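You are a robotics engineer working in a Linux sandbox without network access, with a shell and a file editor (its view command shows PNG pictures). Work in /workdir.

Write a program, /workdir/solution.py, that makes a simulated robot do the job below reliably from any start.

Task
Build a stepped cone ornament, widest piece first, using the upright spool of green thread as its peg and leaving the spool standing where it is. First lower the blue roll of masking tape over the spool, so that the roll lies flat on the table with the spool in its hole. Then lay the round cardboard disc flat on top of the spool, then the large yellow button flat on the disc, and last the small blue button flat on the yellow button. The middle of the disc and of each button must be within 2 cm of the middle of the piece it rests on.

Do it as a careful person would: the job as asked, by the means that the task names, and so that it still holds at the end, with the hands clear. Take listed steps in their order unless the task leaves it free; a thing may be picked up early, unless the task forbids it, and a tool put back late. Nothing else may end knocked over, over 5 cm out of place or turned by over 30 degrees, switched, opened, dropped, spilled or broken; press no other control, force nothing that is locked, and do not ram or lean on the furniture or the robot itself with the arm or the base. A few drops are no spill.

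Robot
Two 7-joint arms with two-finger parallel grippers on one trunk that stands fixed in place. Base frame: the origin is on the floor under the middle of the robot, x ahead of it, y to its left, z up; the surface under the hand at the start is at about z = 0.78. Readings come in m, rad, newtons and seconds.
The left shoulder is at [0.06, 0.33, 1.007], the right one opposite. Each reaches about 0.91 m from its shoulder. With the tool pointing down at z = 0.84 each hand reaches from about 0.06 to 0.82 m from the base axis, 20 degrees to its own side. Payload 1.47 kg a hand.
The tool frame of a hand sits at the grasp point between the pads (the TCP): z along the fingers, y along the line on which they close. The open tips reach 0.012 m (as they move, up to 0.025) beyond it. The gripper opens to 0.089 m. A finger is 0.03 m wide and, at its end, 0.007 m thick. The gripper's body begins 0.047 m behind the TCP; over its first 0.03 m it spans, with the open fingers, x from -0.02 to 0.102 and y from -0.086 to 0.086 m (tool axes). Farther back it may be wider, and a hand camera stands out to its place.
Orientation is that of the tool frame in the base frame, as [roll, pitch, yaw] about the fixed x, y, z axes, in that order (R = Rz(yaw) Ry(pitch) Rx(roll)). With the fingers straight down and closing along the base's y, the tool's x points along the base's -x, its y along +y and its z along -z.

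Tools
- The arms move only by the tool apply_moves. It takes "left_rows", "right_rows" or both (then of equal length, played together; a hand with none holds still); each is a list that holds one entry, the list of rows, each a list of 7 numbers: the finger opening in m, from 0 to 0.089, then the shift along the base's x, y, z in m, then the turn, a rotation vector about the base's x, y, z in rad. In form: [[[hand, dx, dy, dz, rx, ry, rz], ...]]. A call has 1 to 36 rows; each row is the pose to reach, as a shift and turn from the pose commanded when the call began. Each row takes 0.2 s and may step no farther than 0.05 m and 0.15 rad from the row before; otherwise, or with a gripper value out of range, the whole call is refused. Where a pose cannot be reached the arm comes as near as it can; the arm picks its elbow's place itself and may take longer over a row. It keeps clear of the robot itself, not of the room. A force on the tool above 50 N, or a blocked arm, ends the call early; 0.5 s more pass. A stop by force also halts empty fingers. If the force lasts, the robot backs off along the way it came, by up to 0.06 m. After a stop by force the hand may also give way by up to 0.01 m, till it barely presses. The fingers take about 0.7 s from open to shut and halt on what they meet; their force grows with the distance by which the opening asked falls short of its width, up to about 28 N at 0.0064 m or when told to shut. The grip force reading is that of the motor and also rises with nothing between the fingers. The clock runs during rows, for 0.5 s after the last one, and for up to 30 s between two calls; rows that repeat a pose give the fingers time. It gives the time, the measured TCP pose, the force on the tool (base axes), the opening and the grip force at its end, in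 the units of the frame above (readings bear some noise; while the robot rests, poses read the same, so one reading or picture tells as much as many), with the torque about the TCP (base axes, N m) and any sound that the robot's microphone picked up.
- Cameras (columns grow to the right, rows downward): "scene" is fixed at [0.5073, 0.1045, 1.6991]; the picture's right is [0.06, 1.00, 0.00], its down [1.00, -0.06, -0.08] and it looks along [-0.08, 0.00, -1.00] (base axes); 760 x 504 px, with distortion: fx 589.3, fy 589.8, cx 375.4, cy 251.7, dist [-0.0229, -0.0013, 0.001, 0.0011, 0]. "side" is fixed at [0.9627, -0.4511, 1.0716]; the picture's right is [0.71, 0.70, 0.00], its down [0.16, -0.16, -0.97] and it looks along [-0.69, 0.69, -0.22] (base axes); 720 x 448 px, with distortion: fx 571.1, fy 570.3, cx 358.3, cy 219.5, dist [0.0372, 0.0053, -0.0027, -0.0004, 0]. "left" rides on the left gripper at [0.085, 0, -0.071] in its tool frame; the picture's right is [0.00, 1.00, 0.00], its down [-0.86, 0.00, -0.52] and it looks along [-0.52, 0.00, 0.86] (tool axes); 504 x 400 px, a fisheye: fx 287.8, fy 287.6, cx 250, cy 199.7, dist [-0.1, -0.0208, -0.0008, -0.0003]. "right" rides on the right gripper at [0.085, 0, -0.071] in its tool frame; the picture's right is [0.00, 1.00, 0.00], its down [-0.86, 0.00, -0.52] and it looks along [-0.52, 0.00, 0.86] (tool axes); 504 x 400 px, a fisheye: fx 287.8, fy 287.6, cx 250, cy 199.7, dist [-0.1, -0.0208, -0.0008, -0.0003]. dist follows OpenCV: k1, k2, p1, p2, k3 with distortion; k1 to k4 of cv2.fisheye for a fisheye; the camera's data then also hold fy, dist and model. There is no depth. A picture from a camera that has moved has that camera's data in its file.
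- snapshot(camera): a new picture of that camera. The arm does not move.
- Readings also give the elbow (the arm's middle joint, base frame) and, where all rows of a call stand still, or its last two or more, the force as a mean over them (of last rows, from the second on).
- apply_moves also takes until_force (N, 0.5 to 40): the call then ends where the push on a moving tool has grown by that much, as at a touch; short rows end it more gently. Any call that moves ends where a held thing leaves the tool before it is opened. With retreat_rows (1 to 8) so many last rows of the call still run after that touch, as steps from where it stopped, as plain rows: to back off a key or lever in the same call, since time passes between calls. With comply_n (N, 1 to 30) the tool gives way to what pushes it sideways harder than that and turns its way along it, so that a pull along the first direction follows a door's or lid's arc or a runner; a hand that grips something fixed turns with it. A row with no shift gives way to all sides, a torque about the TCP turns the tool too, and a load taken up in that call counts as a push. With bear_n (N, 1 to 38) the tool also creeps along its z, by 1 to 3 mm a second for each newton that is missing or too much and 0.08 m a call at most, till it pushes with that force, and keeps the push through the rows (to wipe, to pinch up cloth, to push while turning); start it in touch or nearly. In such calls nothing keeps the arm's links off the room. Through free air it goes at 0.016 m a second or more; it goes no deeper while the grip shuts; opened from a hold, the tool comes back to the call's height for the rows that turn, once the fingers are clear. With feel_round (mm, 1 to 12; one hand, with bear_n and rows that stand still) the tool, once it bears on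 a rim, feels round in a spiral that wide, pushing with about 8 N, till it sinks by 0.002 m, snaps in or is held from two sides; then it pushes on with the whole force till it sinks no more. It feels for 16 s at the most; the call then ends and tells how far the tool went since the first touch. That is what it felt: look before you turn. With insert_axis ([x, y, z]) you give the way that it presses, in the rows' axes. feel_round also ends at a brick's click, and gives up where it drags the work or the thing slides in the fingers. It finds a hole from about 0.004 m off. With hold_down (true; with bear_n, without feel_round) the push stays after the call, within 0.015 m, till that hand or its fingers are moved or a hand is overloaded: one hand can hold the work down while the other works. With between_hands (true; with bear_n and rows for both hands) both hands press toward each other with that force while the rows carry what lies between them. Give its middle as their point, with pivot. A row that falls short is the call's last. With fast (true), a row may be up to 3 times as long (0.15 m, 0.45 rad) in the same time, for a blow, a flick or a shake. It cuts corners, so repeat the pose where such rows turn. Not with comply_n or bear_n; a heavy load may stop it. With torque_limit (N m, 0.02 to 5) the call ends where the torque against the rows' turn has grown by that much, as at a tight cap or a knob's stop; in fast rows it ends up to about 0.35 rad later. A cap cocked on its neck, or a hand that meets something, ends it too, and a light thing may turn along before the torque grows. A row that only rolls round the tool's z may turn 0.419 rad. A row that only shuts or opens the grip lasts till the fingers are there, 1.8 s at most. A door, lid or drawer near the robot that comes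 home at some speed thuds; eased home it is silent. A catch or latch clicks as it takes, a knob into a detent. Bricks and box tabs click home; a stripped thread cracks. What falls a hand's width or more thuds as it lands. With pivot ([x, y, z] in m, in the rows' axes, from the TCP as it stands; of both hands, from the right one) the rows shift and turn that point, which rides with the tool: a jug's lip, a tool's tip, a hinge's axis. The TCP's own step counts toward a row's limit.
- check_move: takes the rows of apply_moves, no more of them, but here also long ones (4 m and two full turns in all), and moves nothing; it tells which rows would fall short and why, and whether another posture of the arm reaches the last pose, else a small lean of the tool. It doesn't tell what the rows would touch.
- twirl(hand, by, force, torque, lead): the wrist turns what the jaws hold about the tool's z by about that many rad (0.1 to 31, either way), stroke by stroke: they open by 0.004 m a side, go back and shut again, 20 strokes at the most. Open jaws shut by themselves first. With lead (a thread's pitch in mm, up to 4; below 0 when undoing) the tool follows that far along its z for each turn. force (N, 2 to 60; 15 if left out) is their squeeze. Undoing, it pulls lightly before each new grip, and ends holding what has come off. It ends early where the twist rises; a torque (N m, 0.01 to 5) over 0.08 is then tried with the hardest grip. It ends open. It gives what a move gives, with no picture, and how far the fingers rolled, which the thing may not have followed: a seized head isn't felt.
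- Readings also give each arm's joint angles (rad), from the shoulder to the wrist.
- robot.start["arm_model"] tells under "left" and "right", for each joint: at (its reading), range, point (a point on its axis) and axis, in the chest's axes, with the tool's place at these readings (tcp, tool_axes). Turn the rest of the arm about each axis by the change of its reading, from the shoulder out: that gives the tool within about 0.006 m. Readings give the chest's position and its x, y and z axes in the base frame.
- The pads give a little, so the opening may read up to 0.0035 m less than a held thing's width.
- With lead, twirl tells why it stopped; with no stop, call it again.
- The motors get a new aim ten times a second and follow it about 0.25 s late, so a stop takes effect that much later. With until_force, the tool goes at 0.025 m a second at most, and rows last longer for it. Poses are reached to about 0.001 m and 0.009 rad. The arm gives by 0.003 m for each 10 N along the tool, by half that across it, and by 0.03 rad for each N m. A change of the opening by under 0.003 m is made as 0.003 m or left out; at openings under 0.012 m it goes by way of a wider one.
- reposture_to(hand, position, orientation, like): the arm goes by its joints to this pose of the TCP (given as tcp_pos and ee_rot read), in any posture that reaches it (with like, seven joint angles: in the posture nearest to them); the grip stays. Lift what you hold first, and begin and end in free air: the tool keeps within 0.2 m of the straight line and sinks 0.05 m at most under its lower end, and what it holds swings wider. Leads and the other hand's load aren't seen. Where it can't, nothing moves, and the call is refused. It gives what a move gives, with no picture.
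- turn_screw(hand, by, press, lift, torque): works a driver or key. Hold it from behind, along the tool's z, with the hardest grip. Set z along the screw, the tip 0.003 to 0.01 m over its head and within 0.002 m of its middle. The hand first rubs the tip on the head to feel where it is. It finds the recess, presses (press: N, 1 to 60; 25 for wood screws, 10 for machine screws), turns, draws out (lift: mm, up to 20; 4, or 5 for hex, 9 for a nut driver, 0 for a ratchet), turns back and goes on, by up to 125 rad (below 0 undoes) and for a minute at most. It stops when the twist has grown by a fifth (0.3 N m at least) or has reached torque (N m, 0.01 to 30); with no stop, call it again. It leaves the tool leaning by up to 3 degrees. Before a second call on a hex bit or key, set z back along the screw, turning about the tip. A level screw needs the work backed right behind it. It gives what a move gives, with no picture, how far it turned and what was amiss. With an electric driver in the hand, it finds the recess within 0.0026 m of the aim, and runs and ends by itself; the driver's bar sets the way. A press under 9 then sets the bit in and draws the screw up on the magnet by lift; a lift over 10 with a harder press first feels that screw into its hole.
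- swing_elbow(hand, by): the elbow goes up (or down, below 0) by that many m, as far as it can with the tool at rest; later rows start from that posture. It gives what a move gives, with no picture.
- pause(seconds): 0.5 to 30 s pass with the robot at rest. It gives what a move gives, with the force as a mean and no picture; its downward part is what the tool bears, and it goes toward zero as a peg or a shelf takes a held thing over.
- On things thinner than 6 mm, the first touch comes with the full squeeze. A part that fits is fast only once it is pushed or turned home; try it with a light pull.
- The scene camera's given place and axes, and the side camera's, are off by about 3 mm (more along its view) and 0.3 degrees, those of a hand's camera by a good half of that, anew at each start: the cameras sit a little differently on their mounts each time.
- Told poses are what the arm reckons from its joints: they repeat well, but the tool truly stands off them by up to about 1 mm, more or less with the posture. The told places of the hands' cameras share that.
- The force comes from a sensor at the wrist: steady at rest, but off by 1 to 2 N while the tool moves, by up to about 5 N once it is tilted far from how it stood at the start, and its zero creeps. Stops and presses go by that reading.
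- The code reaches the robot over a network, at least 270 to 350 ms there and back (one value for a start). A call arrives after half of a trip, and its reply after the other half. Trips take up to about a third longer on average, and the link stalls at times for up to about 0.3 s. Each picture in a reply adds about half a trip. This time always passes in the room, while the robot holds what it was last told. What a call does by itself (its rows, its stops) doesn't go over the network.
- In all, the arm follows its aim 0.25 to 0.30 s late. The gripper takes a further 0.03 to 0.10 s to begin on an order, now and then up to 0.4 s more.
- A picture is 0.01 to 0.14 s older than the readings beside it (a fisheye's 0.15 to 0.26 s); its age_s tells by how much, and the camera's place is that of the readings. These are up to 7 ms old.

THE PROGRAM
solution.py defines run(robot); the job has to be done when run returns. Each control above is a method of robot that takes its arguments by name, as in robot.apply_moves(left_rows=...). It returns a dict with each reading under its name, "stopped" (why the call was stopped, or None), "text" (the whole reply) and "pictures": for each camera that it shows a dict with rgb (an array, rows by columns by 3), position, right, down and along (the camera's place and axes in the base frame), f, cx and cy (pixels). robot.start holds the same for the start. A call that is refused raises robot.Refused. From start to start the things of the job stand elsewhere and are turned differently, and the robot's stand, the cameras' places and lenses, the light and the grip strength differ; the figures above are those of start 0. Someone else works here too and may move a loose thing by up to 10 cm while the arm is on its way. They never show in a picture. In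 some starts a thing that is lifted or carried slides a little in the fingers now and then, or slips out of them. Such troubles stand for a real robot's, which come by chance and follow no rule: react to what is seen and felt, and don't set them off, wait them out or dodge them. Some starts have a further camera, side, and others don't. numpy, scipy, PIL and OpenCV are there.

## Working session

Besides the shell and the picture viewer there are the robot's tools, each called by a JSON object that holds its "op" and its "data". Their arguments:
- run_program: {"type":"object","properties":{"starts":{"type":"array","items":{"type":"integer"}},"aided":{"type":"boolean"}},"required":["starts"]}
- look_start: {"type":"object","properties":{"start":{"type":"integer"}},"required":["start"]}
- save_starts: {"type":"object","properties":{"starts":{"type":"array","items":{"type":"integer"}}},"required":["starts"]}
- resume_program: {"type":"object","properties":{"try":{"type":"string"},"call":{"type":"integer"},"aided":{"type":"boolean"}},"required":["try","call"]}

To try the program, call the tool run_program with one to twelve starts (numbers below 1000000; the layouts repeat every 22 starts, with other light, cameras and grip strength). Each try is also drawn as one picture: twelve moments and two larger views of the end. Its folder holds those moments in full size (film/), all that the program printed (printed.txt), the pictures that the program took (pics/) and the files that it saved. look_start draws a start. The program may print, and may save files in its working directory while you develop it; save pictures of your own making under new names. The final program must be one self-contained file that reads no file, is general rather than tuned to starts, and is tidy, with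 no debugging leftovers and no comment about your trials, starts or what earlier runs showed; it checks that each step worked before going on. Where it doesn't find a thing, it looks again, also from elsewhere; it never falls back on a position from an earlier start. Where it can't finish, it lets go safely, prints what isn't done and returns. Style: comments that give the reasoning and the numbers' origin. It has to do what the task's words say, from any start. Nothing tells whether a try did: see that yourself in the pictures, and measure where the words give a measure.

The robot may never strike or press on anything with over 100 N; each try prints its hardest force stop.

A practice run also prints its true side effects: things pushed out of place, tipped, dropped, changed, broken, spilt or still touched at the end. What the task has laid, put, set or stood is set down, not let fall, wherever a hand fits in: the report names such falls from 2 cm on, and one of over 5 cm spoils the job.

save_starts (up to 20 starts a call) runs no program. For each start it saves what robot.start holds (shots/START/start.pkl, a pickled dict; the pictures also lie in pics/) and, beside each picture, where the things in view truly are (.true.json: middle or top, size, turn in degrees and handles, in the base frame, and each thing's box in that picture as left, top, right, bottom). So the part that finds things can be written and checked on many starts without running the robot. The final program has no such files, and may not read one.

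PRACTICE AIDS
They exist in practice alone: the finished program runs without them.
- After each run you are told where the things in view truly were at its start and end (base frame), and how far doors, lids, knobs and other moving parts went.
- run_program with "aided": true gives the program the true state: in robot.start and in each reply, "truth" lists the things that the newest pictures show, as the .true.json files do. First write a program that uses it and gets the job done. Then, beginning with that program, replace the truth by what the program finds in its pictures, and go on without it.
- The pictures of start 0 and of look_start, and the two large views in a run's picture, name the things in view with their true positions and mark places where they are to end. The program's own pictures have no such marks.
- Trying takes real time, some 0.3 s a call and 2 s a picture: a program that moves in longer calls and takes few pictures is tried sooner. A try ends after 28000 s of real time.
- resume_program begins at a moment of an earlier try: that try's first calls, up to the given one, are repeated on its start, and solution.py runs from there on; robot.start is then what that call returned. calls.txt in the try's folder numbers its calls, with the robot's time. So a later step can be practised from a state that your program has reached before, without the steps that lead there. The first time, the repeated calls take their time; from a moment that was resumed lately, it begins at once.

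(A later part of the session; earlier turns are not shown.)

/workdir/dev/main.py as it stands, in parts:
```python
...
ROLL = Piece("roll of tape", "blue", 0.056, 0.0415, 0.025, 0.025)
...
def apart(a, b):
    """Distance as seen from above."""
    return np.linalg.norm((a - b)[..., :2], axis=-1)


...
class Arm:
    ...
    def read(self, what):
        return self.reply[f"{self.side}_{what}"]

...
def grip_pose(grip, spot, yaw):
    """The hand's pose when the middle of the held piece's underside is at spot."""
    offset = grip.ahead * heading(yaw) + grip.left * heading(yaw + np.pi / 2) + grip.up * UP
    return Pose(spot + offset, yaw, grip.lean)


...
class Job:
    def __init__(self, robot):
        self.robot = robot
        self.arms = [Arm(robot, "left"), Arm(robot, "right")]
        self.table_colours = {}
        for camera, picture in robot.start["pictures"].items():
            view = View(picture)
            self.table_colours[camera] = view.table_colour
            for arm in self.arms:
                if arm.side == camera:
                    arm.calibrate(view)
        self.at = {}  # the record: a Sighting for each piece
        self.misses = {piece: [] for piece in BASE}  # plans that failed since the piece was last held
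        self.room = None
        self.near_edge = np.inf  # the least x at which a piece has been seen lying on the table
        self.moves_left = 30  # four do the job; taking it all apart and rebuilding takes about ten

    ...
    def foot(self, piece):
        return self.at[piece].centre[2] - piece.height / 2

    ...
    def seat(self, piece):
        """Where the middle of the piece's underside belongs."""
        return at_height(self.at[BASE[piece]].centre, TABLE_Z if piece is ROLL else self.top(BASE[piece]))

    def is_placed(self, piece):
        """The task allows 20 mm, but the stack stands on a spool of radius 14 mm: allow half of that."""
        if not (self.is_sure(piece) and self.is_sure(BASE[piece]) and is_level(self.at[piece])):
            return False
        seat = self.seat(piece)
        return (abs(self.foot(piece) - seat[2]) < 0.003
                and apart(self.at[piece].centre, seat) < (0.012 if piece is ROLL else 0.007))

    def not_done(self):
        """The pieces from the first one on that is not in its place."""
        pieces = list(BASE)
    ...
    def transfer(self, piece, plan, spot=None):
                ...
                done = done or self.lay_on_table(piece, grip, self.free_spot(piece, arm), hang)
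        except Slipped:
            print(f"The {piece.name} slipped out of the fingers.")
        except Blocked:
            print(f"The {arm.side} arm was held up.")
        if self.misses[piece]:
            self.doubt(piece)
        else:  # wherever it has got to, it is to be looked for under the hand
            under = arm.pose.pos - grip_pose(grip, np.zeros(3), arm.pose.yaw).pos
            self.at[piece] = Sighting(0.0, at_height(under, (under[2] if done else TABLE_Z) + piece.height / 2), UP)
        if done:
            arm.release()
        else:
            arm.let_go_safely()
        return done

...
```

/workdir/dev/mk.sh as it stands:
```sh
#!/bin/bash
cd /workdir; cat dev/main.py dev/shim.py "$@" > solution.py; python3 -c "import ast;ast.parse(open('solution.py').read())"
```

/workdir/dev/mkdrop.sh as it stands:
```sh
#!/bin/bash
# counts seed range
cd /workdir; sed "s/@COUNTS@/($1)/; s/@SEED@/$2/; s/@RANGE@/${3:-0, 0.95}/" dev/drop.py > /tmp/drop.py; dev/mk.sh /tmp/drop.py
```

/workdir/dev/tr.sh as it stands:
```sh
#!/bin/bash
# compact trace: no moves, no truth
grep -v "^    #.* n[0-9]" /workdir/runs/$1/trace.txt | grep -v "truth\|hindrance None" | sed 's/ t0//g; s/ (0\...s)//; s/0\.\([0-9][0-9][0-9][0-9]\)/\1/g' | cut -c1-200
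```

{"op": "run_program", "data": {"starts": [26,29,4,7,2,12], "aided": true}}

```text
start 26: the program ran to its end; ended at 650 s after 346 calls; force stops 0; side effects: none; picture: runs/015_start26/film.png
truly, at the start (base frame, m): masking tape middle [0.493, 0.233, 0.792], turned -91.0 degrees; marble table top [0.785, 0.0, 0.78], turned -90.0 degrees; cardboard disc middle [0.449, -0.106, 0.782], turned -164.0 degrees; thread spool middle [0.546, 0.07, 0.801], turned -90.0 degrees; button middle [0.505, -0.224, 0.782], turned 164.0 degrees; button middle [0.582, -0.021, 0.782], turned -113.0 degrees; button middle [0.695, -0.262, 0.782], turned -90.0 degrees; button middle [0.678, -0.335, 0.782], turned 51.0 degrees; button middle [0.669, -0.372, 0.782], turned 98.0 degrees
truly, at the end (base frame, m): masking tape middle [0.545, 0.07, 0.792], turned -63.0 degrees; marble table top [0.785, 0.0, 0.78], turned -90.0 degrees; cardboard disc middle [0.548, 0.069, 0.825], turned -107.0 degrees; thread spool middle [0.546, 0.07, 0.801], turned -90.0 degrees; button middle [0.548, 0.067, 0.829], turned 103.0 degrees; button middle [0.549, 0.068, 0.832], turned -78.0 degrees
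truly, parts that move: loaded hot glue stick slides from 0 (shut) to 46 (open) mm: 0 at the start, 0 to 0 on the way, 0 at the end
The yellow button slipped out of the fingers.
The cardboard disc slipped out of the fingers.
The yellow button slipped out of the fingers.
The ornament is built.

start 29: the program ran to its end; ended at 551 s after 291 calls; force stops 0; side effects: none; picture: runs/015_start29/film.png
truly, at the start (base frame, m): masking tape middle [0.449, 0.134, 0.792], turned 77.0 degrees; marble table top [0.785, 0.0, 0.78], turned -90.0 degrees; cardboard disc middle [0.563, -0.118, 0.782], turned 51.0 degrees; thread spool middle [0.648, 0.073, 0.801], turned -90.0 degrees; button middle [0.568, -0.029, 0.782], turned -109.0 degrees; button middle [0.478, 0.006, 0.782], turned -64.0 degrees; wide blue brush middle [0.665, 0.37, 0.786], turned -88.0 degrees; thin red brush middle [0.7, 0.36, 0.783], turned -82.0 degrees; red paint pot middle [0.78, 0.27, 0.802], turned -90.0 degrees
truly, at the end (base frame, m): masking tape middle [0.648, 0.071, 0.792], turned 109.0 degrees; marble table top [0.785, 0.0, 0.78], turned -90.0 degrees; cardboard disc middle [0.65, 0.073, 0.825], turned 67.0 degrees; thread spool middle [0.648, 0.073, 0.801], turned -90.0 degrees; button middle [0.652, 0.074, 0.829], turned 2.0 degrees; button middle [0.653, 0.075, 0.832], turned -50.0 degrees
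truly, parts that move: glue gun trigger turns from 0 (shut) to 24 (open) degrees: -0 at the start, -0 to -0 on the way, -0 at the end; loaded hot glue stick slides from 0 (shut) to 46 (open) mm: 0 at the start, 0 to 0 on the way, 0 at the end
The yellow button slipped out of the fingers.
The ornament is built.

start 4: the program ran to its end; ended at 165 s after 85 calls; force stops 0; side effects: none; picture: runs/015_start4/film.png
truly, at the start (base frame, m): masking tape middle [0.493, 0.233, 0.792], turned -91.0 degrees; marble table top [0.785, 0.0, 0.78], turned -90.0 degrees; cardboard disc middle [0.449, -0.106, 0.782], turned -164.0 degrees; thread spool middle [0.546, 0.07, 0.801], turned -90.0 degrees; button middle [0.505, -0.224, 0.782], turned 164.0 degrees; button middle [0.582, -0.021, 0.782], turned -113.0 degrees; wide blue brush middle [0.665, 0.37, 0.786], turned -88.0 degrees; thin red brush middle [0.7, 0.36, 0.783], turned -82.0 degrees
truly, at the end (base frame, m): masking tape middle [0.546, 0.068, 0.792], turned -103.0 degrees; marble table top [0.785, 0.0, 0.78], turned -90.0 degrees; cardboard disc middle [0.547, 0.069, 0.825], turned -144.0 degrees; thread spool middle [0.546, 0.07, 0.801], turned -90.0 degrees; button middle [0.548, 0.063, 0.829], turned -166.0 degrees; button middle [0.548, 0.063, 0.832], turned -107.0 degrees
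The yellow button slipped out of the fingers.
The ornament is built.

start 7: the program ran to its end; ended at 170 s after 97 calls; force stops 0; side effects: none; picture: runs/015_start7/film.png
truly, at the start (base frame, m): masking tape middle [0.449, 0.134, 0.792], turned 77.0 degrees; marble table top [0.785, 0.0, 0.78], turned -90.0 degrees; cardboard disc middle [0.563, -0.118, 0.782], turned 51.0 degrees; thread spool middle [0.648, 0.073, 0.801], turned -90.0 degrees; button middle [0.568, -0.029, 0.782], turned -109.0 degrees; button middle [0.478, 0.006, 0.782], turned -64.0 degrees; wide blue brush middle [0.665, 0.37, 0.786], turned -88.0 degrees; thin red brush middle [0.7, 0.36, 0.783], turned -82.0 degrees
truly, at the end (base frame, m): masking tape middle [0.649, 0.071, 0.792], turned 65.0 degrees; marble table top [0.785, 0.0, 0.78], turned -90.0 degrees; cardboard disc middle [0.649, 0.073, 0.825], turned 69.0 degrees; thread spool middle [0.648, 0.073, 0.801], turned -90.0 degrees; button middle [0.65, 0.074, 0.829], turned -162.0 degrees; button middle [0.65, 0.074, 0.832], turned -50.0 degrees
The yellow button slipped out of the fingers.
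The ornament is built.

start 2: the program ran to its end; ended at 300 s after 156 calls; force stops 0; side effects: none; picture: runs/015_start2/film.png
truly, at the start (base frame, m): masking tape middle [0.535, 0.201, 0.792], turned -71.0 degrees; marble table top [0.785, -0.05, 0.78], turned -90.0 degrees; cardboard disc middle [0.568, -0.156, 0.782], turned 69.0 degrees; thread spool middle [0.675, 0.065, 0.801], turned -90.0 degrees; button middle [0.652, -0.151, 0.782], turned -82.0 degrees; button middle [0.462, -0.064, 0.782], turned -140.0 degrees; button middle [0.695, -0.312, 0.782], turned -90.0 degrees; button middle [0.678, -0.385, 0.782], turned 51.0 degrees; button middle [0.669, -0.422, 0.782], turned 98.0 degrees
truly, at the end (base frame, m): masking tape middle [0.677, 0.063, 0.792], turned -78.0 degrees; marble table top [0.785, -0.05, 0.78], turned -90.0 degrees; cardboard disc middle [0.677, 0.064, 0.825], turned 94.0 degrees; thread spool middle [0.675, 0.065, 0.801], turned -90.0 degrees; button middle [0.677, 0.066, 0.829], turned 131.0 degrees; button middle [0.678, 0.067, 0.832], turned -119.0 degrees
truly, parts that move: loaded hot glue stick slides from 0 (shut) to 46 (open) mm: 0 at the start, 0 to 0 on the way, 0 at the end; glue gun trigger turns from 0 (shut) to 24 (open) degrees: -0 at the start, -0 to -0 on the way, -0 at the end
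The roll of tape slipped out of the fingers.
The yellow button slipped out of the fingers.
The yellow button slipped out of the fingers.
The ornament is built.

start 12: the program ran to its end; ended at 182 s after 92 calls; force stops 0; side effects: none; picture: runs/015_start12/film.png
truly, at the start (base frame, m): masking tape middle [0.63, 0.148, 0.792], turned 94.0 degrees; marble table top [0.735, 0.0, 0.78], turned -90.0 degrees; cardboard disc middle [0.473, -0.089, 0.782], turned 62.0 degrees; thread spool middle [0.608, -0.052, 0.801], turned -90.0 degrees; button middle [0.498, 0.005, 0.782], turned -66.0 degrees; button middle [0.478, 0.041, 0.782], turned -76.0 degrees; wide blue brush middle [0.615, 0.37, 0.786], turned -88.0 degrees; button middle [0.645, -0.262, 0.782], turned -90.0 degrees; button middle [0.628, -0.335, 0.782], turned 51.0 degrees; thin red brush middle [0.65, 0.36, 0.783], turned -82.0 degrees; button middle [0.619, -0.372, 0.782], turned 98.0 degrees; red paint pot middle [0.73, 0.27, 0.802], turned -90.0 degrees; crayon middle [0.615, -0.47, 0.784], turned -90.0 degrees
truly, at the end (base frame, m): masking tape middle [0.608, -0.052, 0.792], turned 78.0 degrees; marble table top [0.735, 0.0, 0.78], turned -90.0 degrees; cardboard disc middle [0.609, -0.051, 0.825], turned 83.0 degrees; thread spool middle [0.608, -0.052, 0.801], turned -90.0 degrees; button middle [0.605, -0.052, 0.829], turned -60.0 degrees; button middle [0.607, -0.052, 0.832], turned -90.0 degrees; crayon middle [0.615, -0.47, 0.784], turned -90.0 degrees; eraser middle [0.62, -0.57, 0.786], turned -90.0 degrees; wide blue brush middle [0.615, 0.37, 0.786], turned -88.0 degrees; button middle [0.619, -0.372, 0.782], turned 98.0 degrees; button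 middle [0.628, -0.335, 0.782], turned 51.0 degrees
truly, parts that move: loaded hot glue stick slides from 0 (shut) to 46 (open) mm: 0 at the start, 0 to 0 on the way, 0 at the end; glue gun trigger turns from 0 (shut) to 24 (open) degrees: -0 at the start, -0 to -0 on the way, -0 at the end
The yellow button slipped out of the fingers.
The ornament is built.
```

```bash
cd /workdir && touch runs/015_start{26,29,4,7,2,12}/skip; python3 dev/an.py 015; dev/tr.sh 015_start29 | grep -v "picture\|^  note" | cut -c1-150 | sed -n 20,110p
```

```text
015_start2 156 cal [15, 4] [0.3, 1.1, 1.1, 0.1] #16 SLIP; #67 DROP-yell@69; #82 SLIP; #86 recheck-yell-no; #88 recheck-yell-no; #90 recheck-yell-no; #90 examine-yell-no; #90 3looks-yell; #101 examine-yell-no; #101 3looks-yell; #114 pick-yell-no
015_start4 85 cal [1, 2] [2.7, 0.8, -0.4] #56 DROP-yell@7
015_start7 97 cal [9, 1] [-0.1, 0.6, 0.2, -0.4] #55 DROP-yell@75
015_start12 92 cal [1, 6] [0.0, 0.7, -0.6] #31 recheck-card-no; #31 pick-card-no; #65 DROP-yell@4
015_start26 346 cal [8, 1] [2.6, 0.7, 1.0, 3.1, 0.3, 0.3, 0.6, 1.3, 2.1, 0.3, 0.1, 0.8, 0.2, -0.2] #12 recheck-roll-no; #12 pick-roll-no; #63 DROP-yell@56; #69 hind-roll; #69 hind-roll; #71 hind-cardboard; #86 aside-card; #101 aside-roll; #118 aside-yell; #150 SLIP; #183 SLIP; #191 examine-yell-no; #191 3looks-yell; #206 hind-cardboard; #221 aside-card; #225 recheck-yell-no; #236 aside-roll; #240 recheck-yell-no; #244 3looks-yell; #248 recheck-yell-no; #250 2looks-yell; #253 recheck-yell-no; #263 aside-yell; #323 recheck-blue-no; #323 pick-blue-no
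015_start29 291 cal [41, 1] [0.0, 1.0, 8.5, 1.0, 1.2, 0.2, 0.9, -0.3, 1.1, 0.9, -0.0] #12 recheck-roll-no; #12 pick-roll-no; #62 DROP-yell@20; #67 recheck-card-no; #69 recheck-card-no; #71 recheck-card-no; #71 examine-yell-no; #71 3looks-yell; #79 examine-yell-no; #79 3looks-yell; #92 recheck-card-no; #94 recheck-card-no; #96 recheck-card-no; #96 3looks-card; #110 aside-card; #139 examine-yell-no; #139 3looks-yell; #148 examine-yell-no; #148 3looks-yell; #162 examine-yell-no; #162 3looks-yell; #164 hind-cardboard; #179 aside-card; #194 aside-roll; #215 aside-yell
  recheck spool True q0.92 [6491 0725 8015]
  lower cardboard disc True rest 0010
  transfer cardboard disc True 
  examine cardboard disc True q0.88 [6494 0717 8250] cal [5, 1]
  examine yellow button True q1.00 [5688 -0298 7820] cal [6, 1]
  plan yellow button cost 0.00 left lean 0.00 shift 0.000 left 0.0 turns 0.00 0.00
  recheck yellow button True q0.94 [5680 -0291 7820]
  pick yellow button True
  recheck cardboard disc True q0.95 [6503 0725 8250]
  *** DROP-yell@20
  transfer yellow button False 
  recheck roll of tape True q0.66 [6503 0738 7925]
  recheck cardboard disc False q0.95 [6503 0725 8250]
  recheck roll of tape True q0.64 [6504 0736 7925]
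  recheck cardboard disc False q0.00 [6503 0725 8250]
  recheck cardboard disc False q0.00 [6503 0725 8250]
  examine yellow button False q0.00 [6333 0600 7820] cal [9, 1]
  examine yellow button False q0.00 [6333 0600 7820] cal [12, 1]
  recheck roll of tape True q0.63 [6501 0738 7925]
  recheck cardboard disc False q0.00 [6503 0725 8250]
  recheck roll of tape True q0.61 [6499 0734 7925]
  recheck cardboard disc False q0.00 [6503 0725 8250]
  recheck cardboard disc False q0.00 [6503 0725 8250]
  examine cardboard disc True q0.91 [6319 0538 8196] t25 cal [16, 1]
  free_spot [5800 -0400 7800]
  plan cardboard disc cost 0.13 right lean 0.00 shift 0.000 left 0.0 turns 0.17 0.00
  recheck cardboard disc True q0.98 [6319 0549 8196] t25
  pick cardboard disc True
  lower cardboard disc True rest 0085
  transfer cardboard disc True aside
  examine cardboard disc True q1.00 [5821 -0394 7820] cal [17, 1]
  examine cardboard disc True q1.00 [5821 -0395 7820] cal [18, 1]
  plan cardboard disc cost 0.00 left lean 0.00 shift 0.000 left 0.0 turns 0.00 0.00
  recheck cardboard disc True q0.95 [5816 -0388 7820]
  pick cardboard disc True
  recheck spool True q0.92 [6492 0719 8015]
  lower cardboard disc True rest 0010
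  transfer cardboard disc True 
  examine cardboard disc True q0.90 [6497 0717 8250] cal [19, 1]
  examine yellow button False none cal [22, 1]
  examine yellow button False none cal [24, 1]
  examine yellow button False none cal [28, 1]
  examine roll of tape True q0.88 [6501 0739 7925] cal [29, 1]
  free_spot [5700 2100 7800]
  plan roll of tape cost 3.27 left lean 0.00 shift 0.000 left 0465 turns -0.07 -0.09
  hindrance cardboard disc
  examine cardboard disc True q0.87 [6494 0718 8250] cal [30, 1]
  free_spot [6000 -0500 7800]
  plan cardboard disc cost 0.00 left lean 0.00 shift 0.000 left 0.0 turns 0.00 0.00
  recheck cardboard disc True q0.90 [6491 0720 8250]
  pick cardboard disc True
  lower cardboard disc True rest 0012
  transfer cardboard disc True aside
  examine cardboard disc True q1.00 [6011 -0506 7820] cal [31, 1]
  examine roll of tape True q0.97 [6499 0739 7925] cal [32, 1]
  free_spot [5700 2100 7800]
  plan roll of tape cost 0.85 left lean 0.00 shift 0.000 left 0465 turns -0.07 -0.09
  recheck roll of tape True q0.81 [6486 0733 7925]
  pick roll of tape True
  lower roll of tape True rest 0002
  transfer roll of tape True aside
  examine roll of tape True q0.97 [5695 2124 7925] cal [33, 1]
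  examine yellow button True q0.98 [5929 0262 7820] cal [33, 1]
  examine roll of tape True q0.97 [5695 2122 7925] cal [34, 1]
  plan roll of tape cost 1.09 left lean 0.00 shift 0.000 left -0465 turns 0.09 0.33
  examine yellow button True q1.00 [5937 0268 7820] cal [35, 1]
  free_spot [5500 0200 7800]
  plan yellow button cost 0.00 left lean 0.00 shift 0.000 left 0.0 turns 0.00 0.00
  recheck yellow button True q1.00 [5937 0268 7820]
  pick yellow button True
  lower yellow button True rest 0009
  transfer yellow button True aside
  examine yellow button True q1.00 [5501 0194 7820] cal [35, 1]
  examine roll of tape True q0.97 [5695 2126 7925] cal [36, 1]
  plan roll of tape cost 1.05 left lean 0.00 shift 0.000 left -0465 turns 0.09 0.07
  recheck roll of tape True q0.82 [5687 2132 7925]
  pick roll of tape True
  recheck spool True q0.91 [6487 0720 8015]
  lower roll of tape True rest -0003
  transfer roll of tape True 
  examine roll of tape True q0.97 [6483 0705 7925] cal [37, 1]
  examine cardboard disc True q1.00 [6009 -0505 7820] cal [38, 1]
  plan cardboard disc cost 0.00 left lean 0.00 shift 0.000 left 0.0 turns 0.00 0.00
  recheck cardboard disc True q0.93 [5999 -0503 7820]
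  pick cardboard disc True
  recheck spool True q0.92 [6492 0726 8015]
  lower cardboard disc True rest 0011
  transfer cardboard disc True 
  examine cardboard disc True q0.92 [6497 0725 8250] cal [39, 1]
  examine yellow button True q1.00 [5500 0196 7820] cal [39, 1]
  plan yellow button cost 0.00 left lean 0.00 shift 0.000 left 0.0 turns 0.00 0.00
```

```bash
cd /workdir && python3 - <<'E'
s=open('dev/main.py').read()
s=s.replace('''        self.room = None
''','''        self.let_go_at = {}  # the height of each piece's underside when it last left the hand
        self.room = None
''')
s=s.replace('''        seat = self.seat(piece)
        return (abs(self.foot(piece) - seat[2]) < 0.003
                and apart(self.at[piece].centre, seat) < (0.012 if piece is ROLL else 0.007))
''','''        seat = self.seat(piece)
        if self.let_go_at.get(piece, 0.0) > seat[2] + 0.03:  # it is to be set down, not to drop into place
            return False
        return (abs(self.foot(piece) - seat[2]) < 0.003
                and apart(self.at[piece].centre, seat) < (0.012 if piece is ROLL else 0.007))
''')
s=s.replace('''            under = arm.pose.pos - grip_pose(grip, np.zeros(3), arm.pose.yaw).pos
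''','''            under = arm.pose.pos - grip_pose(grip, np.zeros(3), arm.pose.yaw).pos
            self.let_go_at[piece] = under[2]
''')
open('dev/main.py','w').write(s)
E
dev/mkdrop.sh 1,0,0,0 1 "0.1, 1.0"
```

```text
(no output)
```

{"op": "run_program", "data": {"starts": [0,1,3,5,6,8], "aided": true}}

```text
start 0: the program ran to its end; ended at 123 s after 60 calls; force stops 0; side effects: spool green tipped; spool green was pushed out of place; picture: runs/016_start0/film.png
truly, at the start (base frame, m): masking tape middle [0.491, 0.235, 0.792], turned -13.0 degrees; marble table top [0.785, 0.0, 0.78], turned -90.0 degrees; cardboard disc middle [0.618, -0.011, 0.782], turned -43.0 degrees; thread spool middle [0.637, 0.121, 0.801], turned -90.0 degrees; button middle [0.515, -0.016, 0.782], turned 139.0 degrees; button middle [0.456, 0.027, 0.782], turned 109.0 degrees; button middle [0.695, -0.262, 0.782], turned -90.0 degrees; button middle [0.678, -0.335, 0.782], turned 51.0 degrees; wide blue brush middle [0.665, 0.37, 0.786], turned -88.0 degrees; button middle [0.669, -0.372, 0.782], turned 98.0 degrees; thin red brush middle [0.7, 0.36, 0.783], turned -82.0 degrees
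truly, at the end (base frame, m): masking tape middle [0.559, 0.26, 0.792], turned 28.0 degrees; marble table top [0.785, 0.0, 0.78], turned -90.0 degrees; cardboard disc middle [0.618, -0.011, 0.782], turned -43.0 degrees; thread spool middle [0.659, 0.119, 0.794], turned 57.0 degrees; button middle [0.515, -0.016, 0.782], turned 139.0 degrees; button middle [0.456, 0.027, 0.782], turned 109.0 degrees
truly, parts that move: glue gun trigger turns from 0 (shut) to 24 (open) degrees: -0 at the start, -0 to -0 on the way, -0 at the end; loaded hot glue stick slides from 0 (shut) to 46 (open) mm: 0 at the start, 0 to 0 on the way, 0 at the end
The roll of tape slipped out of the fingers.
Stopped, as the spool can't be found standing upright. Not in place: roll of tape, cardboard disc, yellow button, blue button

start 1: the program ran to its end; ended at 192 s after 106 calls; force stops 0; side effects: masking tape was let fall 4 cm into its place; picture: runs/016_start1/film.png
truly, at the start (base frame, m): masking tape middle [0.433, 0.328, 0.792], turned -83.0 degrees; marble table top [0.785, 0.0, 0.78], turned -90.0 degrees; cardboard disc middle [0.451, -0.145, 0.782], turned -17.0 degrees; thread spool middle [0.76, 0.175, 0.801], turned -90.0 degrees; button middle [0.592, -0.172, 0.782], turned 23.0 degrees; button middle [0.47, 0.012, 0.782], turned 109.0 degrees; button middle [0.695, -0.262, 0.782], turned -90.0 degrees; button middle [0.678, -0.335, 0.782], turned 51.0 degrees; wide blue brush middle [0.665, 0.37, 0.786], turned -88.0 degrees; button middle [0.669, -0.372, 0.782], turned 98.0 degrees; thin red brush middle [0.7, 0.36, 0.783], turned -82.0 degrees; crayon middle [0.665, -0.47, 0.784], turned -90.0 degrees; red paint pot middle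 [0.78, 0.27, 0.802], turned -90.0 degrees; drip tile middle [0.77, -0.345, 0.783], turned -82.0 degrees
truly, at the end (base frame, m): masking tape middle [0.76, 0.175, 0.792], turned -95.0 degrees; marble table top [0.785, 0.0, 0.78], turned -90.0 degrees; cardboard disc middle [0.761, 0.176, 0.825], turned 21.0 degrees; thread spool middle [0.76, 0.175, 0.801], turned -90.0 degrees; button middle [0.762, 0.177, 0.829], turned 70.0 degrees; button middle [0.762, 0.178, 0.832], turned 134.0 degrees
truly, parts that move: loaded hot glue stick slides from 0 (shut) to 46 (open) mm: 0 at the start, 0 to 0 on the way, 0 at the end
The roll of tape slipped out of the fingers.
The roll of tape slipped out of the fingers.
The ornament is built.

start 3: the program ran to its end; ended at 195 s after 104 calls; force stops 0; side effects: none; picture: runs/016_start3/film.png
truly, at the start (base frame, m): masking tape middle [0.391, 0.291, 0.792], turned 112.0 degrees; marble table top [0.735, 0.0, 0.78], turned -90.0 degrees; cardboard disc middle [0.375, -0.078, 0.782], turned 124.0 degrees; thread spool middle [0.608, 0.075, 0.801], turned -90.0 degrees; button middle [0.446, 0.041, 0.782], turned -175.0 degrees; button middle [0.479, 0.072, 0.782], turned -133.0 degrees; button middle [0.645, -0.262, 0.782], turned -90.0 degrees; wide blue brush middle [0.615, 0.37, 0.786], turned -88.0 degrees; button middle [0.628, -0.335, 0.782], turned 51.0 degrees; thin red brush middle [0.65, 0.36, 0.783], turned -82.0 degrees; button middle [0.619, -0.372, 0.782], turned 98.0 degrees; red paint pot middle [0.73, 0.27, 0.802], turned -90.0 degrees; drip tile middle [0.72, -0.345, 0.783], turned -82.0 degrees
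truly, at the end (base frame, m): masking tape middle [0.608, 0.073, 0.792], turned 110.0 degrees; marble table top [0.735, 0.0, 0.78], turned -90.0 degrees; cardboard disc middle [0.609, 0.074, 0.825], turned -180.0 degrees; thread spool middle [0.608, 0.075, 0.801], turned -90.0 degrees; button middle [0.611, 0.072, 0.829], turned 178.0 degrees; button middle [0.612, 0.072, 0.832], turned -127.0 degrees; crayon middle [0.615, -0.47, 0.784], turned -90.0 degrees; eraser middle [0.62, -0.57, 0.786], turned -90.0 degrees; button middle [0.619, -0.372, 0.782], turned 98.0 degrees; wide blue brush middle [0.615, 0.37, 0.786], turned -88.0 degrees; button middle [0.628, -0.335, 0.782], turned 51.0 degrees
truly, parts that move: loaded hot glue stick slides from 0 (shut) to 46 (open) mm: 0 at the start, 0 to 0 on the way, 0 at the end
The roll of tape slipped out of the fingers.
The ornament is built.

start 5: the program ran to its end; ended at 176 s after 97 calls; force stops 0; side effects: none; picture: runs/016_start5/film.png
truly, at the start (base frame, m): masking tape middle [0.297, 0.158, 0.792], turned 78.0 degrees; marble table top [0.635, -0.15, 0.78], turned -90.0 degrees; cardboard disc middle [0.273, -0.165, 0.782], turned -49.0 degrees; thread spool middle [0.588, -0.129, 0.801], turned -90.0 degrees; button middle [0.383, -0.145, 0.782], turned 167.0 degrees; button middle [0.404, -0.066, 0.782], turned -23.0 degrees; button middle [0.545, -0.412, 0.782], turned -90.0 degrees; button middle [0.528, -0.485, 0.782], turned 51.0 degrees; button middle [0.519, -0.522, 0.782], turned 98.0 degrees; wide blue brush middle [0.515, 0.22, 0.786], turned -88.0 degrees; drip tile middle [0.62, -0.495, 0.783], turned -82.0 degrees; thin red brush middle [0.55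, 0.21, 0.783], turned -82.0 degrees; red paint pot middle [0.63, 0.12, 0.802], turned -90.0 degrees; crayon middle [0.515, -0.62, 0.784], turned -90.0 degrees; hot glue gun middle [0.62, -0.62, 0.832], turned 90.0 degrees; glue gun trigger middle [0.62, -0.614, 0.815], turned to -0.0 degrees (shut 0.0, open 24.0)
truly, at the end (base frame, m): masking tape middle [0.588, -0.131, 0.792], turned 141.0 degrees; marble table top [0.635, -0.15, 0.78], turned -90.0 degrees; cardboard disc middle [0.588, -0.131, 0.825], turned -66.0 degrees; thread spool middle [0.587, -0.131, 0.801], turned -91.0 degrees; button middle [0.59, -0.132, 0.829], turned 157.0 degrees; button middle [0.593, -0.132, 0.832], turned -40.0 degrees; button middle [0.519, -0.522, 0.782], turned 98.0 degrees; button middle [0.528, -0.485, 0.782], turned 51.0 degrees; crayon middle [0.515, -0.62, 0.784], turned -90.0 degrees; sponge middle [0.56, 0.42, 0.796]; button middle [0.545, -0.412, 0.782], turned -90.0 degrees; sanding block middle [0.56, 0.56, 0.795], turned -90.0 degrees; loaded hot glue stick middle [0.62, -0.667, 0.884], slid to 0.0 (shut 0.0, open 0.046); hot glue gun middle [0.62, -0.62, 0.832], turned 90.0 degrees; drip tile middle [0.62, -0.495, 0.783], turned -82.0 degrees; eraser middle [0.52, -0.72, 0.786], turned -90.0 degrees
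truly, parts that move: glue gun trigger turns from 0 (shut) to 24 (open) degrees: -0 at the start, -0 to -0 on the way, -0 at the end; loaded hot glue stick slides from 0 (shut) to 46 (open) mm: 0 at the start, 0 to 0 on the way, 0 at the end
The roll of tape slipped out of the fingers.
The ornament is built.

start 6: the program ran to its end; ended at 239 s after 130 calls; force stops 0; side effects: none; picture: runs/016_start6/film.png
truly, at the start (base frame, m): masking tape middle [0.543, 0.223, 0.792], turned -25.0 degrees; marble table top [0.785, -0.1, 0.78], turned -90.0 degrees; cardboard disc middle [0.459, -0.231, 0.782], turned 0.0 degrees; thread spool middle [0.672, -0.141, 0.801], turned -90.0 degrees; button middle [0.613, -0.248, 0.782], turned 1.0 degrees; button middle [0.527, -0.041, 0.782], turned 132.0 degrees; wide blue brush middle [0.665, 0.27, 0.786], turned -88.0 degrees; thin red brush middle [0.7, 0.26, 0.783], turned -82.0 degrees; red paint pot middle [0.78, 0.17, 0.802], turned -90.0 degrees; button middle [0.695, -0.362, 0.782], turned -90.0 degrees; button middle [0.678, -0.435, 0.782], turned 51.0 degrees; red paint cap middle [0.815, 0.225, 0.785], turned -90.0 degrees; button middle [0.669, -0.472, 0.782], turned 98.0 degrees
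truly, at the end (base frame, m): masking tape middle [0.672, -0.139, 0.792], turned 32.0 degrees; marble table top [0.785, -0.1, 0.78], turned -90.0 degrees; cardboard disc middle [0.673, -0.14, 0.825], turned 4.0 degrees; thread spool middle [0.672, -0.141, 0.801], turned -90.0 degrees; button middle [0.673, -0.14, 0.829], turned 10.0 degrees; button middle [0.673, -0.14, 0.832], turned -69.0 degrees
truly, parts that move: loaded hot glue stick slides from 0 (shut) to 46 (open) mm: 0 at the start, 0 to 0 on the way, 0 at the end
The roll of tape slipped out of the fingers.
The blue button slipped out of the fingers.
The blue button slipped out of the fingers.
The ornament is built.

start 8: the program ran to its end; ended at 333 s after 170 calls; force stops 0; side effects: masking tape was dropped, not set down; masking tape was let fall 5 cm into its place; picture: runs/016_start8/film.png
truly, at the start (base frame, m): masking tape middle [0.499, 0.19, 0.792], turned -87.0 degrees; marble table top [0.735, -0.05, 0.78], turned -90.0 degrees; cardboard disc middle [0.451, -0.162, 0.782], turned 78.0 degrees; thread spool middle [0.545, 0.034, 0.801], turned -90.0 degrees; button middle [0.501, -0.218, 0.782], turned -56.0 degrees; button middle [0.506, -0.05, 0.782], turned 157.0 degrees; wide blue brush middle [0.615, 0.32, 0.786], turned -88.0 degrees; thin red brush middle [0.65, 0.31, 0.783], turned -82.0 degrees; button middle [0.645, -0.312, 0.782], turned -90.0 degrees; red paint pot middle [0.73, 0.22, 0.802], turned -90.0 degrees; button middle [0.628, -0.385, 0.782], turned 51.0 degrees; button middle [0.619, -0.422, 0.782], turned 98.0 degrees; red paint cap middle [0.765, 0.275, 0.785], turned -90.0 degrees; drip tile middle [0.72, -0.395, 0.783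], turned -82.0 degrees; brush water glass middle [0.75, 0.4, 0.826], turned -90.0 degrees
truly, at the end (base frame, m): masking tape middle [0.546, 0.034, 0.792], turned -14.0 degrees; marble table top [0.735, -0.05, 0.78], turned -90.0 degrees; cardboard disc middle [0.546, 0.036, 0.825], turned 64.0 degrees; thread spool middle [0.545, 0.034, 0.801], turned -90.0 degrees; button middle [0.545, 0.037, 0.829], turned -56.0 degrees; button middle [0.545, 0.037, 0.832], turned -149.0 degrees; crayon middle [0.615, -0.52, 0.784], turned -90.0 degrees; button middle [0.619, -0.422, 0.782], turned 98.0 degrees; button middle [0.628, -0.385, 0.782], turned 51.0 degrees; eraser middle [0.62, -0.62, 0.786], turned -90.0 degrees; sponge middle [0.66, 0.52, 0.796]; wide blue brush middle [0.615, 0.32, 0.786], turned -88.0 degrees
truly, parts that move: glue gun trigger turns from 0 (shut) to 24 (open) degrees: -0 at the start, -0 to -0 on the way, -0 at the end; loaded hot glue stick slides from 0 (shut) to 46 (open) mm: 0 at the start, 0 to 0 on the way, 0 at the end
The roll of tape slipped out of the fingers.
The cardboard disc slipped out of the fingers.
The cardboard disc slipped out of the fingers.
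The yellow button slipped out of the fingers.
The ornament is built.
```

```bash
cd /workdir && for d in runs/016_*; do touch $d/skip; done; python3 dev/an.py 016; for s in 0 1 8; do echo == $s; grep -n -A22 "DROP" runs/016_start$s/trace.txt | cut -c1-230; done
```

```text
016_start0 60 cal [5, 1] [-0.4] #18 DROP-roll@26; #31 recheck-spoo-no; #33 recheck-spoo-no; #44 examine-spoo-no; #44 3looks-spoo
016_start1 106 cal [5, 0] [0.5, 0.9, 0.3, -0.5] #16 SLIP; #29 DROP-roll@24
016_start3 104 cal [7, 1] [-0.4, 0.9, 0.4, -0.5] #18 DROP-roll@81; #43 recheck-card-no; #43 pick-card-no
016_start5 97 cal [1, 8] [-0.2, 1.3, 0.8, 0.3] #18 DROP-roll@35; #76 2looks-yell
016_start6 130 cal [1, 5] [2.5, 0.1, -0.7, -1.1] #12 recheck-roll-no; #12 pick-roll-no; #26 DROP-roll@43; #94 SLIP; #107 SLIP
016_start8 170 cal [11, 6] [-0.1, 12.4, 0.7, 0.2, -0.5] #18 DROP-roll@15; #44 recheck-card-no; #44 pick-card-no; #59 SLIP; #64 recheck-card-no; #66 recheck-card-no; #68 recheck-card-no; #68 3looks-card; #82 aside-card; #95 SLIP; #128 SLIP
== 0
34:  *** DROP-roll@26
35-    #19 38.6 left n1 -> [0.6182 0.1038 0.8763] y-0.35 l0.00 o0.032 | [0.6181 0.1035 0.8758] w0.032 F[0.0, 0.0, -0.1]   
36-    #20 39.8 left n1 -> [0.6182 0.1038 0.8763] y-0.35 l0.00 o0.040 | [0.6181 0.1035 0.8758] w0.04 F[-0.1, 0.0, 0.1]   
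37-    #21 41.4 left n4 -> [0.6182 0.1038 0.8963] y-0.35 l0.00 o0.040 | [0.6181 0.1037 0.8963] w0.04 F[-0.1, 0.0, -0.2]   
38-  transfer roll of tape False  (0.06s)
39-    #22 43.1 left n4 -> [0.6340 0.1476 0.9100] y-0.31 l0.00 o0.089 | [0.6340 0.1473 0.9102] w0.0884 F[-0.2, -0.1, 0.3]   
40-    #23 picture left
41-      truth maskin [0.6670 0.1280 0.7920] t0; cardbo [0.6180 -0.0110 0.7820] t0; thread [0.6560 0.1140 0.7940] t90; button [0.5150 -0.0160 0.7820] t0; button [0.4560 0.0270 0.7820] t0
42-  note spoo q0.91 [0.6385 0.1217 0.8015] t0; roll q1.00 [0.6685 0.1292 0.7925] t0; card q1.00 [0.6192 -0.0112 0.7820] t0; yell q0.88 [0.5159 -0.0157 0.7820] t0; blue q0.00 [0.4514 0.0256 0.7820] t0 (0.12s)
43-  examine roll of tape True q1.00 [0.6685 0.1292 0.7925] t0 cal [2, 1] (0.13s)
44-  plan roll of tape cost 1.15 left lean 0.00 shift 0.000 left 0.0465 turns -0.07 -0.08 (0.06s)
45-  hindrance None (0.00s)
46-    #24 46.7 left n4 -> [0.6831 0.1734 0.8763] y-0.32 l0.00 o0.034 | [0.6831 0.1734 0.8768] w0.0337 F[0.0, -0.1, 0.2]   
47-    #25 48.8 left n6 -> [0.6831 0.1734 0.8483] y-0.32 l0.00 o0.034 | [0.6831 0.1731 0.8483] w0.0337 F[-0.1, -0.3, -0.2]   
48-    #26 picture left
49-      truth maskin [0.6670 0.1280 0.7920] t0; cardbo [0.6180 -0.0110 0.7820] t0; thread [0.6560 0.1140 0.7940] t90; button [0.5150 -0.0160 0.7820] t0; button [0.4560 0.0270 0.7820] t0
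50-  recheck roll of tape True q0.83 [0.6677 0.1287 0.7925] t0 (0.01s)
51-    #27 51.1 left n1 -> [0.6823 0.1729 0.8483] y-0.32 l0.00 o0.034 | [0.6822 0.1730 0.8482] w0.0337 F[-0.2, 0.0, -0.1]   
52-    #28 54.2 left n10 -> [0.6823 0.1729 0.8113] y-0.32 l0.00 o0.034 | [0.6821 0.1727 0.8108] w0.0337 F[-0.1, 0.0, 0.0]   
53-    #29 55.5 left n1 -> [0.6823 0.1729 0.8113] y-0.32 l0.00 o0.000 | [0.6820 0.1728 0.8108] w0.02 F[0.2, 0.1, 0.0]   
54-  pick roll of tape True (0.03s)
55-    #30 58.3 left n10 -> [0.5809 0.1035 0.8763] y-0.35 l0.00 o0.000 | [0.5812 0.1035 0.8763] w0.02 F[0.2, 0.0, -0.9]   
56-    #31 picture left
== 1
54:  *** DROP-roll@24
55-    #30 57.7 left n1 -> [0.7345 0.1635 0.8763] y-0.74 l0.00 o0.032 | [0.7344 0.1635 0.8769] w0.0315 F[0.1, 0.2, 0.0]   
56-    #31 59.0 left n1 -> [0.7345 0.1635 0.8763] y-0.74 l0.00 o0.040 | [0.7344 0.1635 0.8767] w0.0395 F[0.2, 0.2, 0.0]   
57-    #32 60.6 left n4 -> [0.7345 0.1635 0.8963] y-0.74 l0.00 o0.040 | [0.7342 0.1634 0.8959] w0.0395 F[0.3, 0.2, -0.1]   
58-  transfer roll of tape False  (0.06s)
59-    #33 62.8 left n7 -> [0.7660 0.1977 0.9100] y-0.19 l0.10 o0.089 | [0.7659 0.1980 0.9098] w0.0887 F[0.1, 0.2, 0.2]   
60-    #34 picture left
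61-      truth maskin [0.7640 0.1840 0.7920] t0; cardbo [0.4510 -0.1450 0.7820] t0; thread [0.7600 0.1750 0.8010] t0; button [0.5920 -0.1720 0.7820] t0; button [0.4700 0.0120 0.7820] t0
62-  note spoo q0.75 [0.7605 0.1740 0.8015] t0; roll q0.92 [0.7639 0.1831 0.7925] t0; card q0.00 [0.4536 -0.1519 0.7820] t0; yell q0.00 [0.5946 -0.1790 0.7820] t0; blue q0.00 [0.4728 0.0050 0.7820] t0 (0.12s)
63-  examine roll of tape True q0.92 [0.7639 0.1831 0.7925] t0 cal [3, 0] (0.13s)
64-  plan roll of tape cost 1.62 left lean 0.00 shift 0.000 left 0.0465 turns 0.47 0.47 (0.03s)
65-  hindrance None (0.00s)
66-    #35 66.0 left n6 -> [0.7493 0.2273 0.8763] y0.32 l0.00 o0.034 | [0.7488 0.2276 0.8759] w0.034 F[0.1, -0.2, -1.4]   
67-    #36 68.0 left n6 -> [0.7493 0.2273 0.8483] y0.32 l0.00 o0.034 | [0.7489 0.2268 0.8485] w0.034 F[0.2, 0.1, 0.2]   
68-    #37 picture left
69-      truth maskin [0.7640 0.1840 0.7920] t0; cardbo [0.4510 -0.1450 0.7820] t0; thread [0.7600 0.1750 0.8010] t0; button [0.5920 -0.1720 0.7820] t0; button [0.4700 0.0120 0.7820] t0
70-  recheck roll of tape True q0.76 [0.7638 0.1830 0.7925] t0 (0.01s)
71-    #38 69.5 left n1 -> [0.7493 0.2272 0.8483] y0.32 l0.00 o0.034 | [0.7489 0.2271 0.8487] w0.034 F[0.1, 0.1, 0.4]   
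72-    #39 72.3 left n10 -> [0.7493 0.2272 0.8113] y0.32 l0.00 o0.034 | [0.7487 0.2272 0.8112] w0.034 F[0.2, 0.3, 0.2]   
73-    #40 73.5 left n1 -> [0.7493 0.2272 0.8113] y0.32 l0.00 o0.000 | [0.7488 0.2271 0.8116] w0.0199 F[0.1, -0.1, 0.5]   
74-  pick roll of tape True (0.03s)
75-    #41 76.2 left n9 -> [0.7257 0.1246 0.8763] y0.30 l0.00 o0.000 | [0.7256 0.1247 0.8767] w0.0199 F[0.0, 0.3, -0.9]   
76-    #42 picture left
== 8
34:  *** DROP-roll@15
35-    #19 39.3 left n1 -> [0.5128 0.0240 0.8763] y-1.07 l0.00 o0.032 | [0.5130 0.0245 0.8760] w0.0319 F[-0.4, 0.2, -0.5]   
36-    #20 40.6 left n1 -> [0.5128 0.0240 0.8763] y-1.07 l0.00 o0.040 | [0.5130 0.0245 0.8759] w0.04 F[-0.3, 0.2, -0.5]   
37-    #21 42.3 left n4 -> [0.5128 0.0240 0.8963] y-1.07 l0.00 o0.040 | [0.5124 0.0242 0.8965] w0.04 F[-0.5, 0.1, -0.6]   
38-  transfer roll of tape False  (0.06s)
39-    #22 44.6 left n7 -> [0.5537 0.0462 0.9100] y-0.52 l0.00 o0.089 | [0.5536 0.0467 0.9095] w0.0887 F[-0.2, 0.2, -0.4]   
40-    #23 picture left
41-      truth maskin [0.5570 0.0210 0.7920] t0; cardbo [0.4510 -0.1620 0.7820] t0; thread [0.5450 0.0340 0.8010] t0; button [0.5010 -0.2180 0.7820] t0; button [0.5060 -0.0500 0.7820] t0
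42-  note spoo q1.00 [0.5460 0.0334 0.8015] t0; roll q0.95 [0.5572 0.0211 0.7925] t0; card q0.00 [0.4556 -0.1727 0.7820] t0; yell q0.00 [0.5055 -0.2288 0.7820] t0; blue q0.97 [0.5052 -0.0510 0.7820] t0 (0.10s)
43-  examine roll of tape True q0.95 [0.5572 0.0211 0.7925] t0 cal [4, 1] (0.11s)
44-  plan roll of tape cost 1.21 left lean 0.00 shift 0.000 left 0.0465 turns -1.08 -0.08 (0.08s)
45-  hindrance None (0.00s)
46-    #24 48.8 left n11 -> [0.6037 0.0196 0.8763] y-1.60 l0.00 o0.034 | [0.6038 0.0192 0.8768] w0.0335 F[-0.2, 0.3, 0.2]   
47-    #25 50.8 left n6 -> [0.6037 0.0196 0.8483] y-1.60 l0.00 o0.034 | [0.6033 0.0196 0.8476] w0.0335 F[-0.1, 0.3, -0.4]   
48-    #26 picture left
49-      truth maskin [0.5570 0.0210 0.7920] t0; cardbo [0.4510 -0.1620 0.7820] t0; thread [0.5450 0.0340 0.8010] t0; button [0.5010 -0.2180 0.7820] t0; button [0.5060 -0.0500 0.7820] t0
50-  recheck roll of tape True q0.71 [0.5565 0.0218 0.7925] t0 (0.01s)
51-    #27 52.4 left n1 -> [0.6030 0.0203 0.8483] y-1.60 l0.00 o0.034 | [0.6027 0.0200 0.8480] w0.0335 F[-0.2, 0.2, -0.4]   
52-    #28 55.3 left n10 -> [0.6030 0.0203 0.8113] y-1.60 l0.00 o0.034 | [0.6024 0.0204 0.8109] w0.0335 F[0.0, -0.1, -0.2]   
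53-    #29 56.6 left n1 -> [0.6030 0.0203 0.8113] y-1.60 l0.00 o0.000 | [0.6025 0.0203 0.8114] w0.0195 F[-0.4, -0.1, -0.3]   
54-  pick roll of tape True (0.03s)
55-    #30 60.2 left n13 -> [0.4860 0.0271 0.8763] y-0.55 l0.00 o0.000 | [0.4856 0.0276 0.8768] w0.0192 F[-0.6, -0.2, -1.2]   
56-    #31 picture left
```

```bash
cd /workdir && python3 - <<'E'
s=open('dev/main.py').read()
s=s.replace('''        self.let_go_at = {}  # the height of each piece's underside when it last left the hand
''','')
s=s.replace('''        if self.let_go_at.get(piece, 0.0) > seat[2] + 0.03:  # it is to be set down, not to drop into place
            return False
''','')
s=s.replace('''            self.let_go_at[piece] = under[2]
''','')
open('dev/main.py','w').write(s)
E
grep -c let_go_at dev/main.py; grep -h -B1 "held thing left" runs/0{09,10,11,13,14,15,16}*/trace.txt | grep "held thing" | cut -c1-150; dev/mkdrop.sh 0,0,0,1 1 "0.0, 0.9"
```

```text
0
    #90 169.5 right n9 -> [0.6169 -0.0876 0.8700] y0.30 l0.00 o0.014 | [0.5419 -0.0453 0.8700] w0.0136 F[-0.3, -0.2, 0.2] stopped in row 6 (right hand
    #179 332.3 right n9 -> [0.6168 -0.0874 0.8700] y0.30 l0.00 o0.014 | [0.6172 -0.0880 0.8696] w0.0133 F[-0.2, -1.0, -0.1] stopped in row 9 (right ha
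    #252 462.6 right n12 -> [0.5900 -0.0600 0.8130] y0.47 l0.00 o0.014 | [0.5896 -0.0604 0.8291] w0.0139 F[-0.3, -0.2, 0.0] stopped in row 9 (right ha
    #331 601.6 right n12 -> [0.5900 -0.0600 0.8130] y0.47 l0.00 o0.014 | [0.5901 -0.0601 0.8131] w0.0136 F[-0.7, -0.3, 0.0] stopped in row 12 (right h
    #346 627.7 right n7 -> [0.6184 -0.0884 0.8700] y0.30 l0.00 o0.014 | [0.5993 -0.0694 0.8710] w0.0136 F[0.1, -0.9, -0.1] stopped in row 6 (right han
    #365 657.9 right n4 -> [0.5900 -0.0500 0.8700] y0.49 l0.00 o0.014 | [0.5899 -0.0498 0.8701] w0.0136 F[-0.4, -0.4, 0.1] stopped in row 4 (right han
    #557 1004.7 right n4 -> [0.5800 -0.0700 0.8700] y0.46 l0.00 o0.014 | [0.5794 -0.0695 0.8702] w0.0136 F[-0.5, -0.9, 0.3] stopped in row 4 (right ha
    #35 66.0 left n8 -> [0.6241 0.0180 0.8657] y-0.38 l0.00 o0.052 | [0.5987 0.0056 0.8663] w0.0525 F[0.2, 0.0, 0.3] stopped in row 7 (left hand): the
    #48 86.6 left n8 -> [0.6241 0.0180 0.8657] y-0.38 l0.00 o0.052 | [0.6229 0.0180 0.8658] w0.0505 F[-0.1, -0.1, 0.1] stopped in row 8 (left hand): t
    #71 133.1 right n9 -> [0.6164 -0.0879 0.8700] y0.30 l0.00 o0.014 | [0.5433 -0.0499 0.8698] w0.0136 F[-0.3, 0.0, 0.4] stopped in row 6 (right hand)
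    #39 78.9 right n11 -> [0.5786 -0.1200 0.8657] y0.82 l0.00 o0.052 | [0.5346 -0.1615 0.8662] w0.0516 F[0.6, 0.0, 0.4] stopped in row 9 (right hand):
    #154 308.8 left n4 -> [0.5468 0.0697 0.8640] y-0.49 l0.00 o0.014 | [0.5255 0.0576 0.8654] w0.0148 F[-0.5, 0.3, -0.2] stopped in row 3 (left hand):
    #168 338.8 right n8 -> [0.4748 0.0959 0.8700] y0.69 l0.00 o0.014 | [0.4719 0.0521 0.8694] w0.0139 F[-0.3, 0.5, 0.1] stopped in row 7 (right hand):
    #54 108.5 right n13 -> [0.5576 -0.0078 0.8700] y0.69 l0.00 o0.014 | [0.5540 -0.0199 0.8697] w0.0136 F[0.2, 0.1, 0.8] stopped in row 13 (right hand
    #16 34.6 left n8 -> [0.5221 0.1247 0.8763] y-0.49 l0.00 o0.000 | [0.5217 0.1247 0.8766] w0.0 F[0.0, 0.3, 0.1] stopped in row 8 (left hand): the he
    #46 82.8 left n10 -> [0.4652 0.0187 0.8657] y-0.49 l0.00 o0.052 | [0.4512 -0.0810 0.8655] w0.0504 F[-0.4, 0.0, 0.0] stopped in row 7 (left hand): 
    #59 103.3 left n10 -> [0.4652 0.0187 0.8657] y-0.49 l0.00 o0.052 | [0.4618 -0.0112 0.8660] w0.0515 F[0.1, 0.4, 0.2] stopped in row 9 (left hand): 
    #130 240.6 left n12 -> [0.5547 -0.0537 0.8130] y-0.66 l0.00 o0.014 | [0.5542 -0.0534 0.8303] w0.0136 F[0.0, 0.2, 0.2] stopped in row 9 (left hand)
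    #258 481.6 left n9 -> [0.6500 0.1500 0.8657] y-0.30 l0.00 o0.052 | [0.6486 0.1495 0.8658] w0.0515 F[-0.3, 0.0, 0.9] stopped in row 9 (left hand): 
    #350 655.0 left n9 -> [0.5436 0.1653 0.8657] y-0.49 l0.00 o0.052 | [0.5430 0.1655 0.8656] w0.0504 F[-0.5, 0.4, 0.1] stopped in row 9 (left hand): 
    #363 675.9 left n10 -> [0.5436 0.1653 0.8657] y-0.49 l0.00 o0.052 | [0.5424 0.1630 0.8659] w0.0504 F[-0.6, 0.2, 0.0] stopped in row 6 (left hand):
    #16 34.3 left n10 -> [0.6466 0.1172 0.8763] y-0.41 l0.00 o0.000 | [0.5483 0.1493 0.8768] w0.0 F[-0.3, 0.2, -0.2] stopped in row 7 (left hand): the
    #82 157.8 left n16 -> [0.6248 0.0155 0.8700] y-0.41 l0.00 o0.014 | [0.6553 -0.0043 0.8694] w0.0149 F[0.1, -0.5, -0.6] stopped in row 8 (left hand)
    #150 285.8 left n4 -> [0.5459 0.0685 0.8517] y-0.49 l0.00 o0.052 | [0.5457 0.0685 0.8519] w0.0519 F[-0.3, 0.4, -0.3] stopped in row 4 (left hand):
    #183 341.7 left n4 -> [0.5474 0.0688 0.8600] y-0.49 l0.00 o0.014 | [0.5281 0.0562 0.8628] w0.0148 F[-0.4, 0.2, 0.1] stopped in row 3 (left hand): 
    #16 35.6 left n16 -> [0.7498 0.2338 0.8763] y-0.74 l0.00 o0.000 | [0.5489 0.2644 0.8755] w0.0 F[0.1, 0.3, -0.2] stopped in row 10 (left hand): the
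    #94 179.1 right n9 -> [0.6160 -0.0878 0.8700] y0.30 l0.00 o0.014 | [0.5487 -0.0516 0.8704] w0.015 F[-0.3, 0.2, 0.6] stopped in row 7 (right hand):
    #107 200.1 right n9 -> [0.6160 -0.0878 0.8700] y0.30 l0.00 o0.014 | [0.5449 -0.0541 0.8700] w0.015 F[-0.1, 0.1, 0.5] stopped in row 6 (right hand)
    #59 114.3 right n4 -> [0.5446 0.0339 0.8517] y0.64 l0.00 o0.052 | [0.5476 0.0099 0.8552] w0.0524 F[-0.3, 0.2, 0.0] stopped in row 4 (right hand): 
    #95 190.2 right n7 -> [0.5564 -0.0629 0.8657] y0.64 l0.00 o0.052 | [0.5822 -0.0992 0.8652] w0.0524 F[-0.1, 0.1, -0.8] stopped in row 6 (right hand
    #128 252.3 right n12 -> [0.5551 -0.0399 0.8700] y0.65 l0.00 o0.014 | [0.5385 -0.0896 0.8696] w0.0139 F[0.1, 0.1, -0.5] stopped in row 11 (right ha
```

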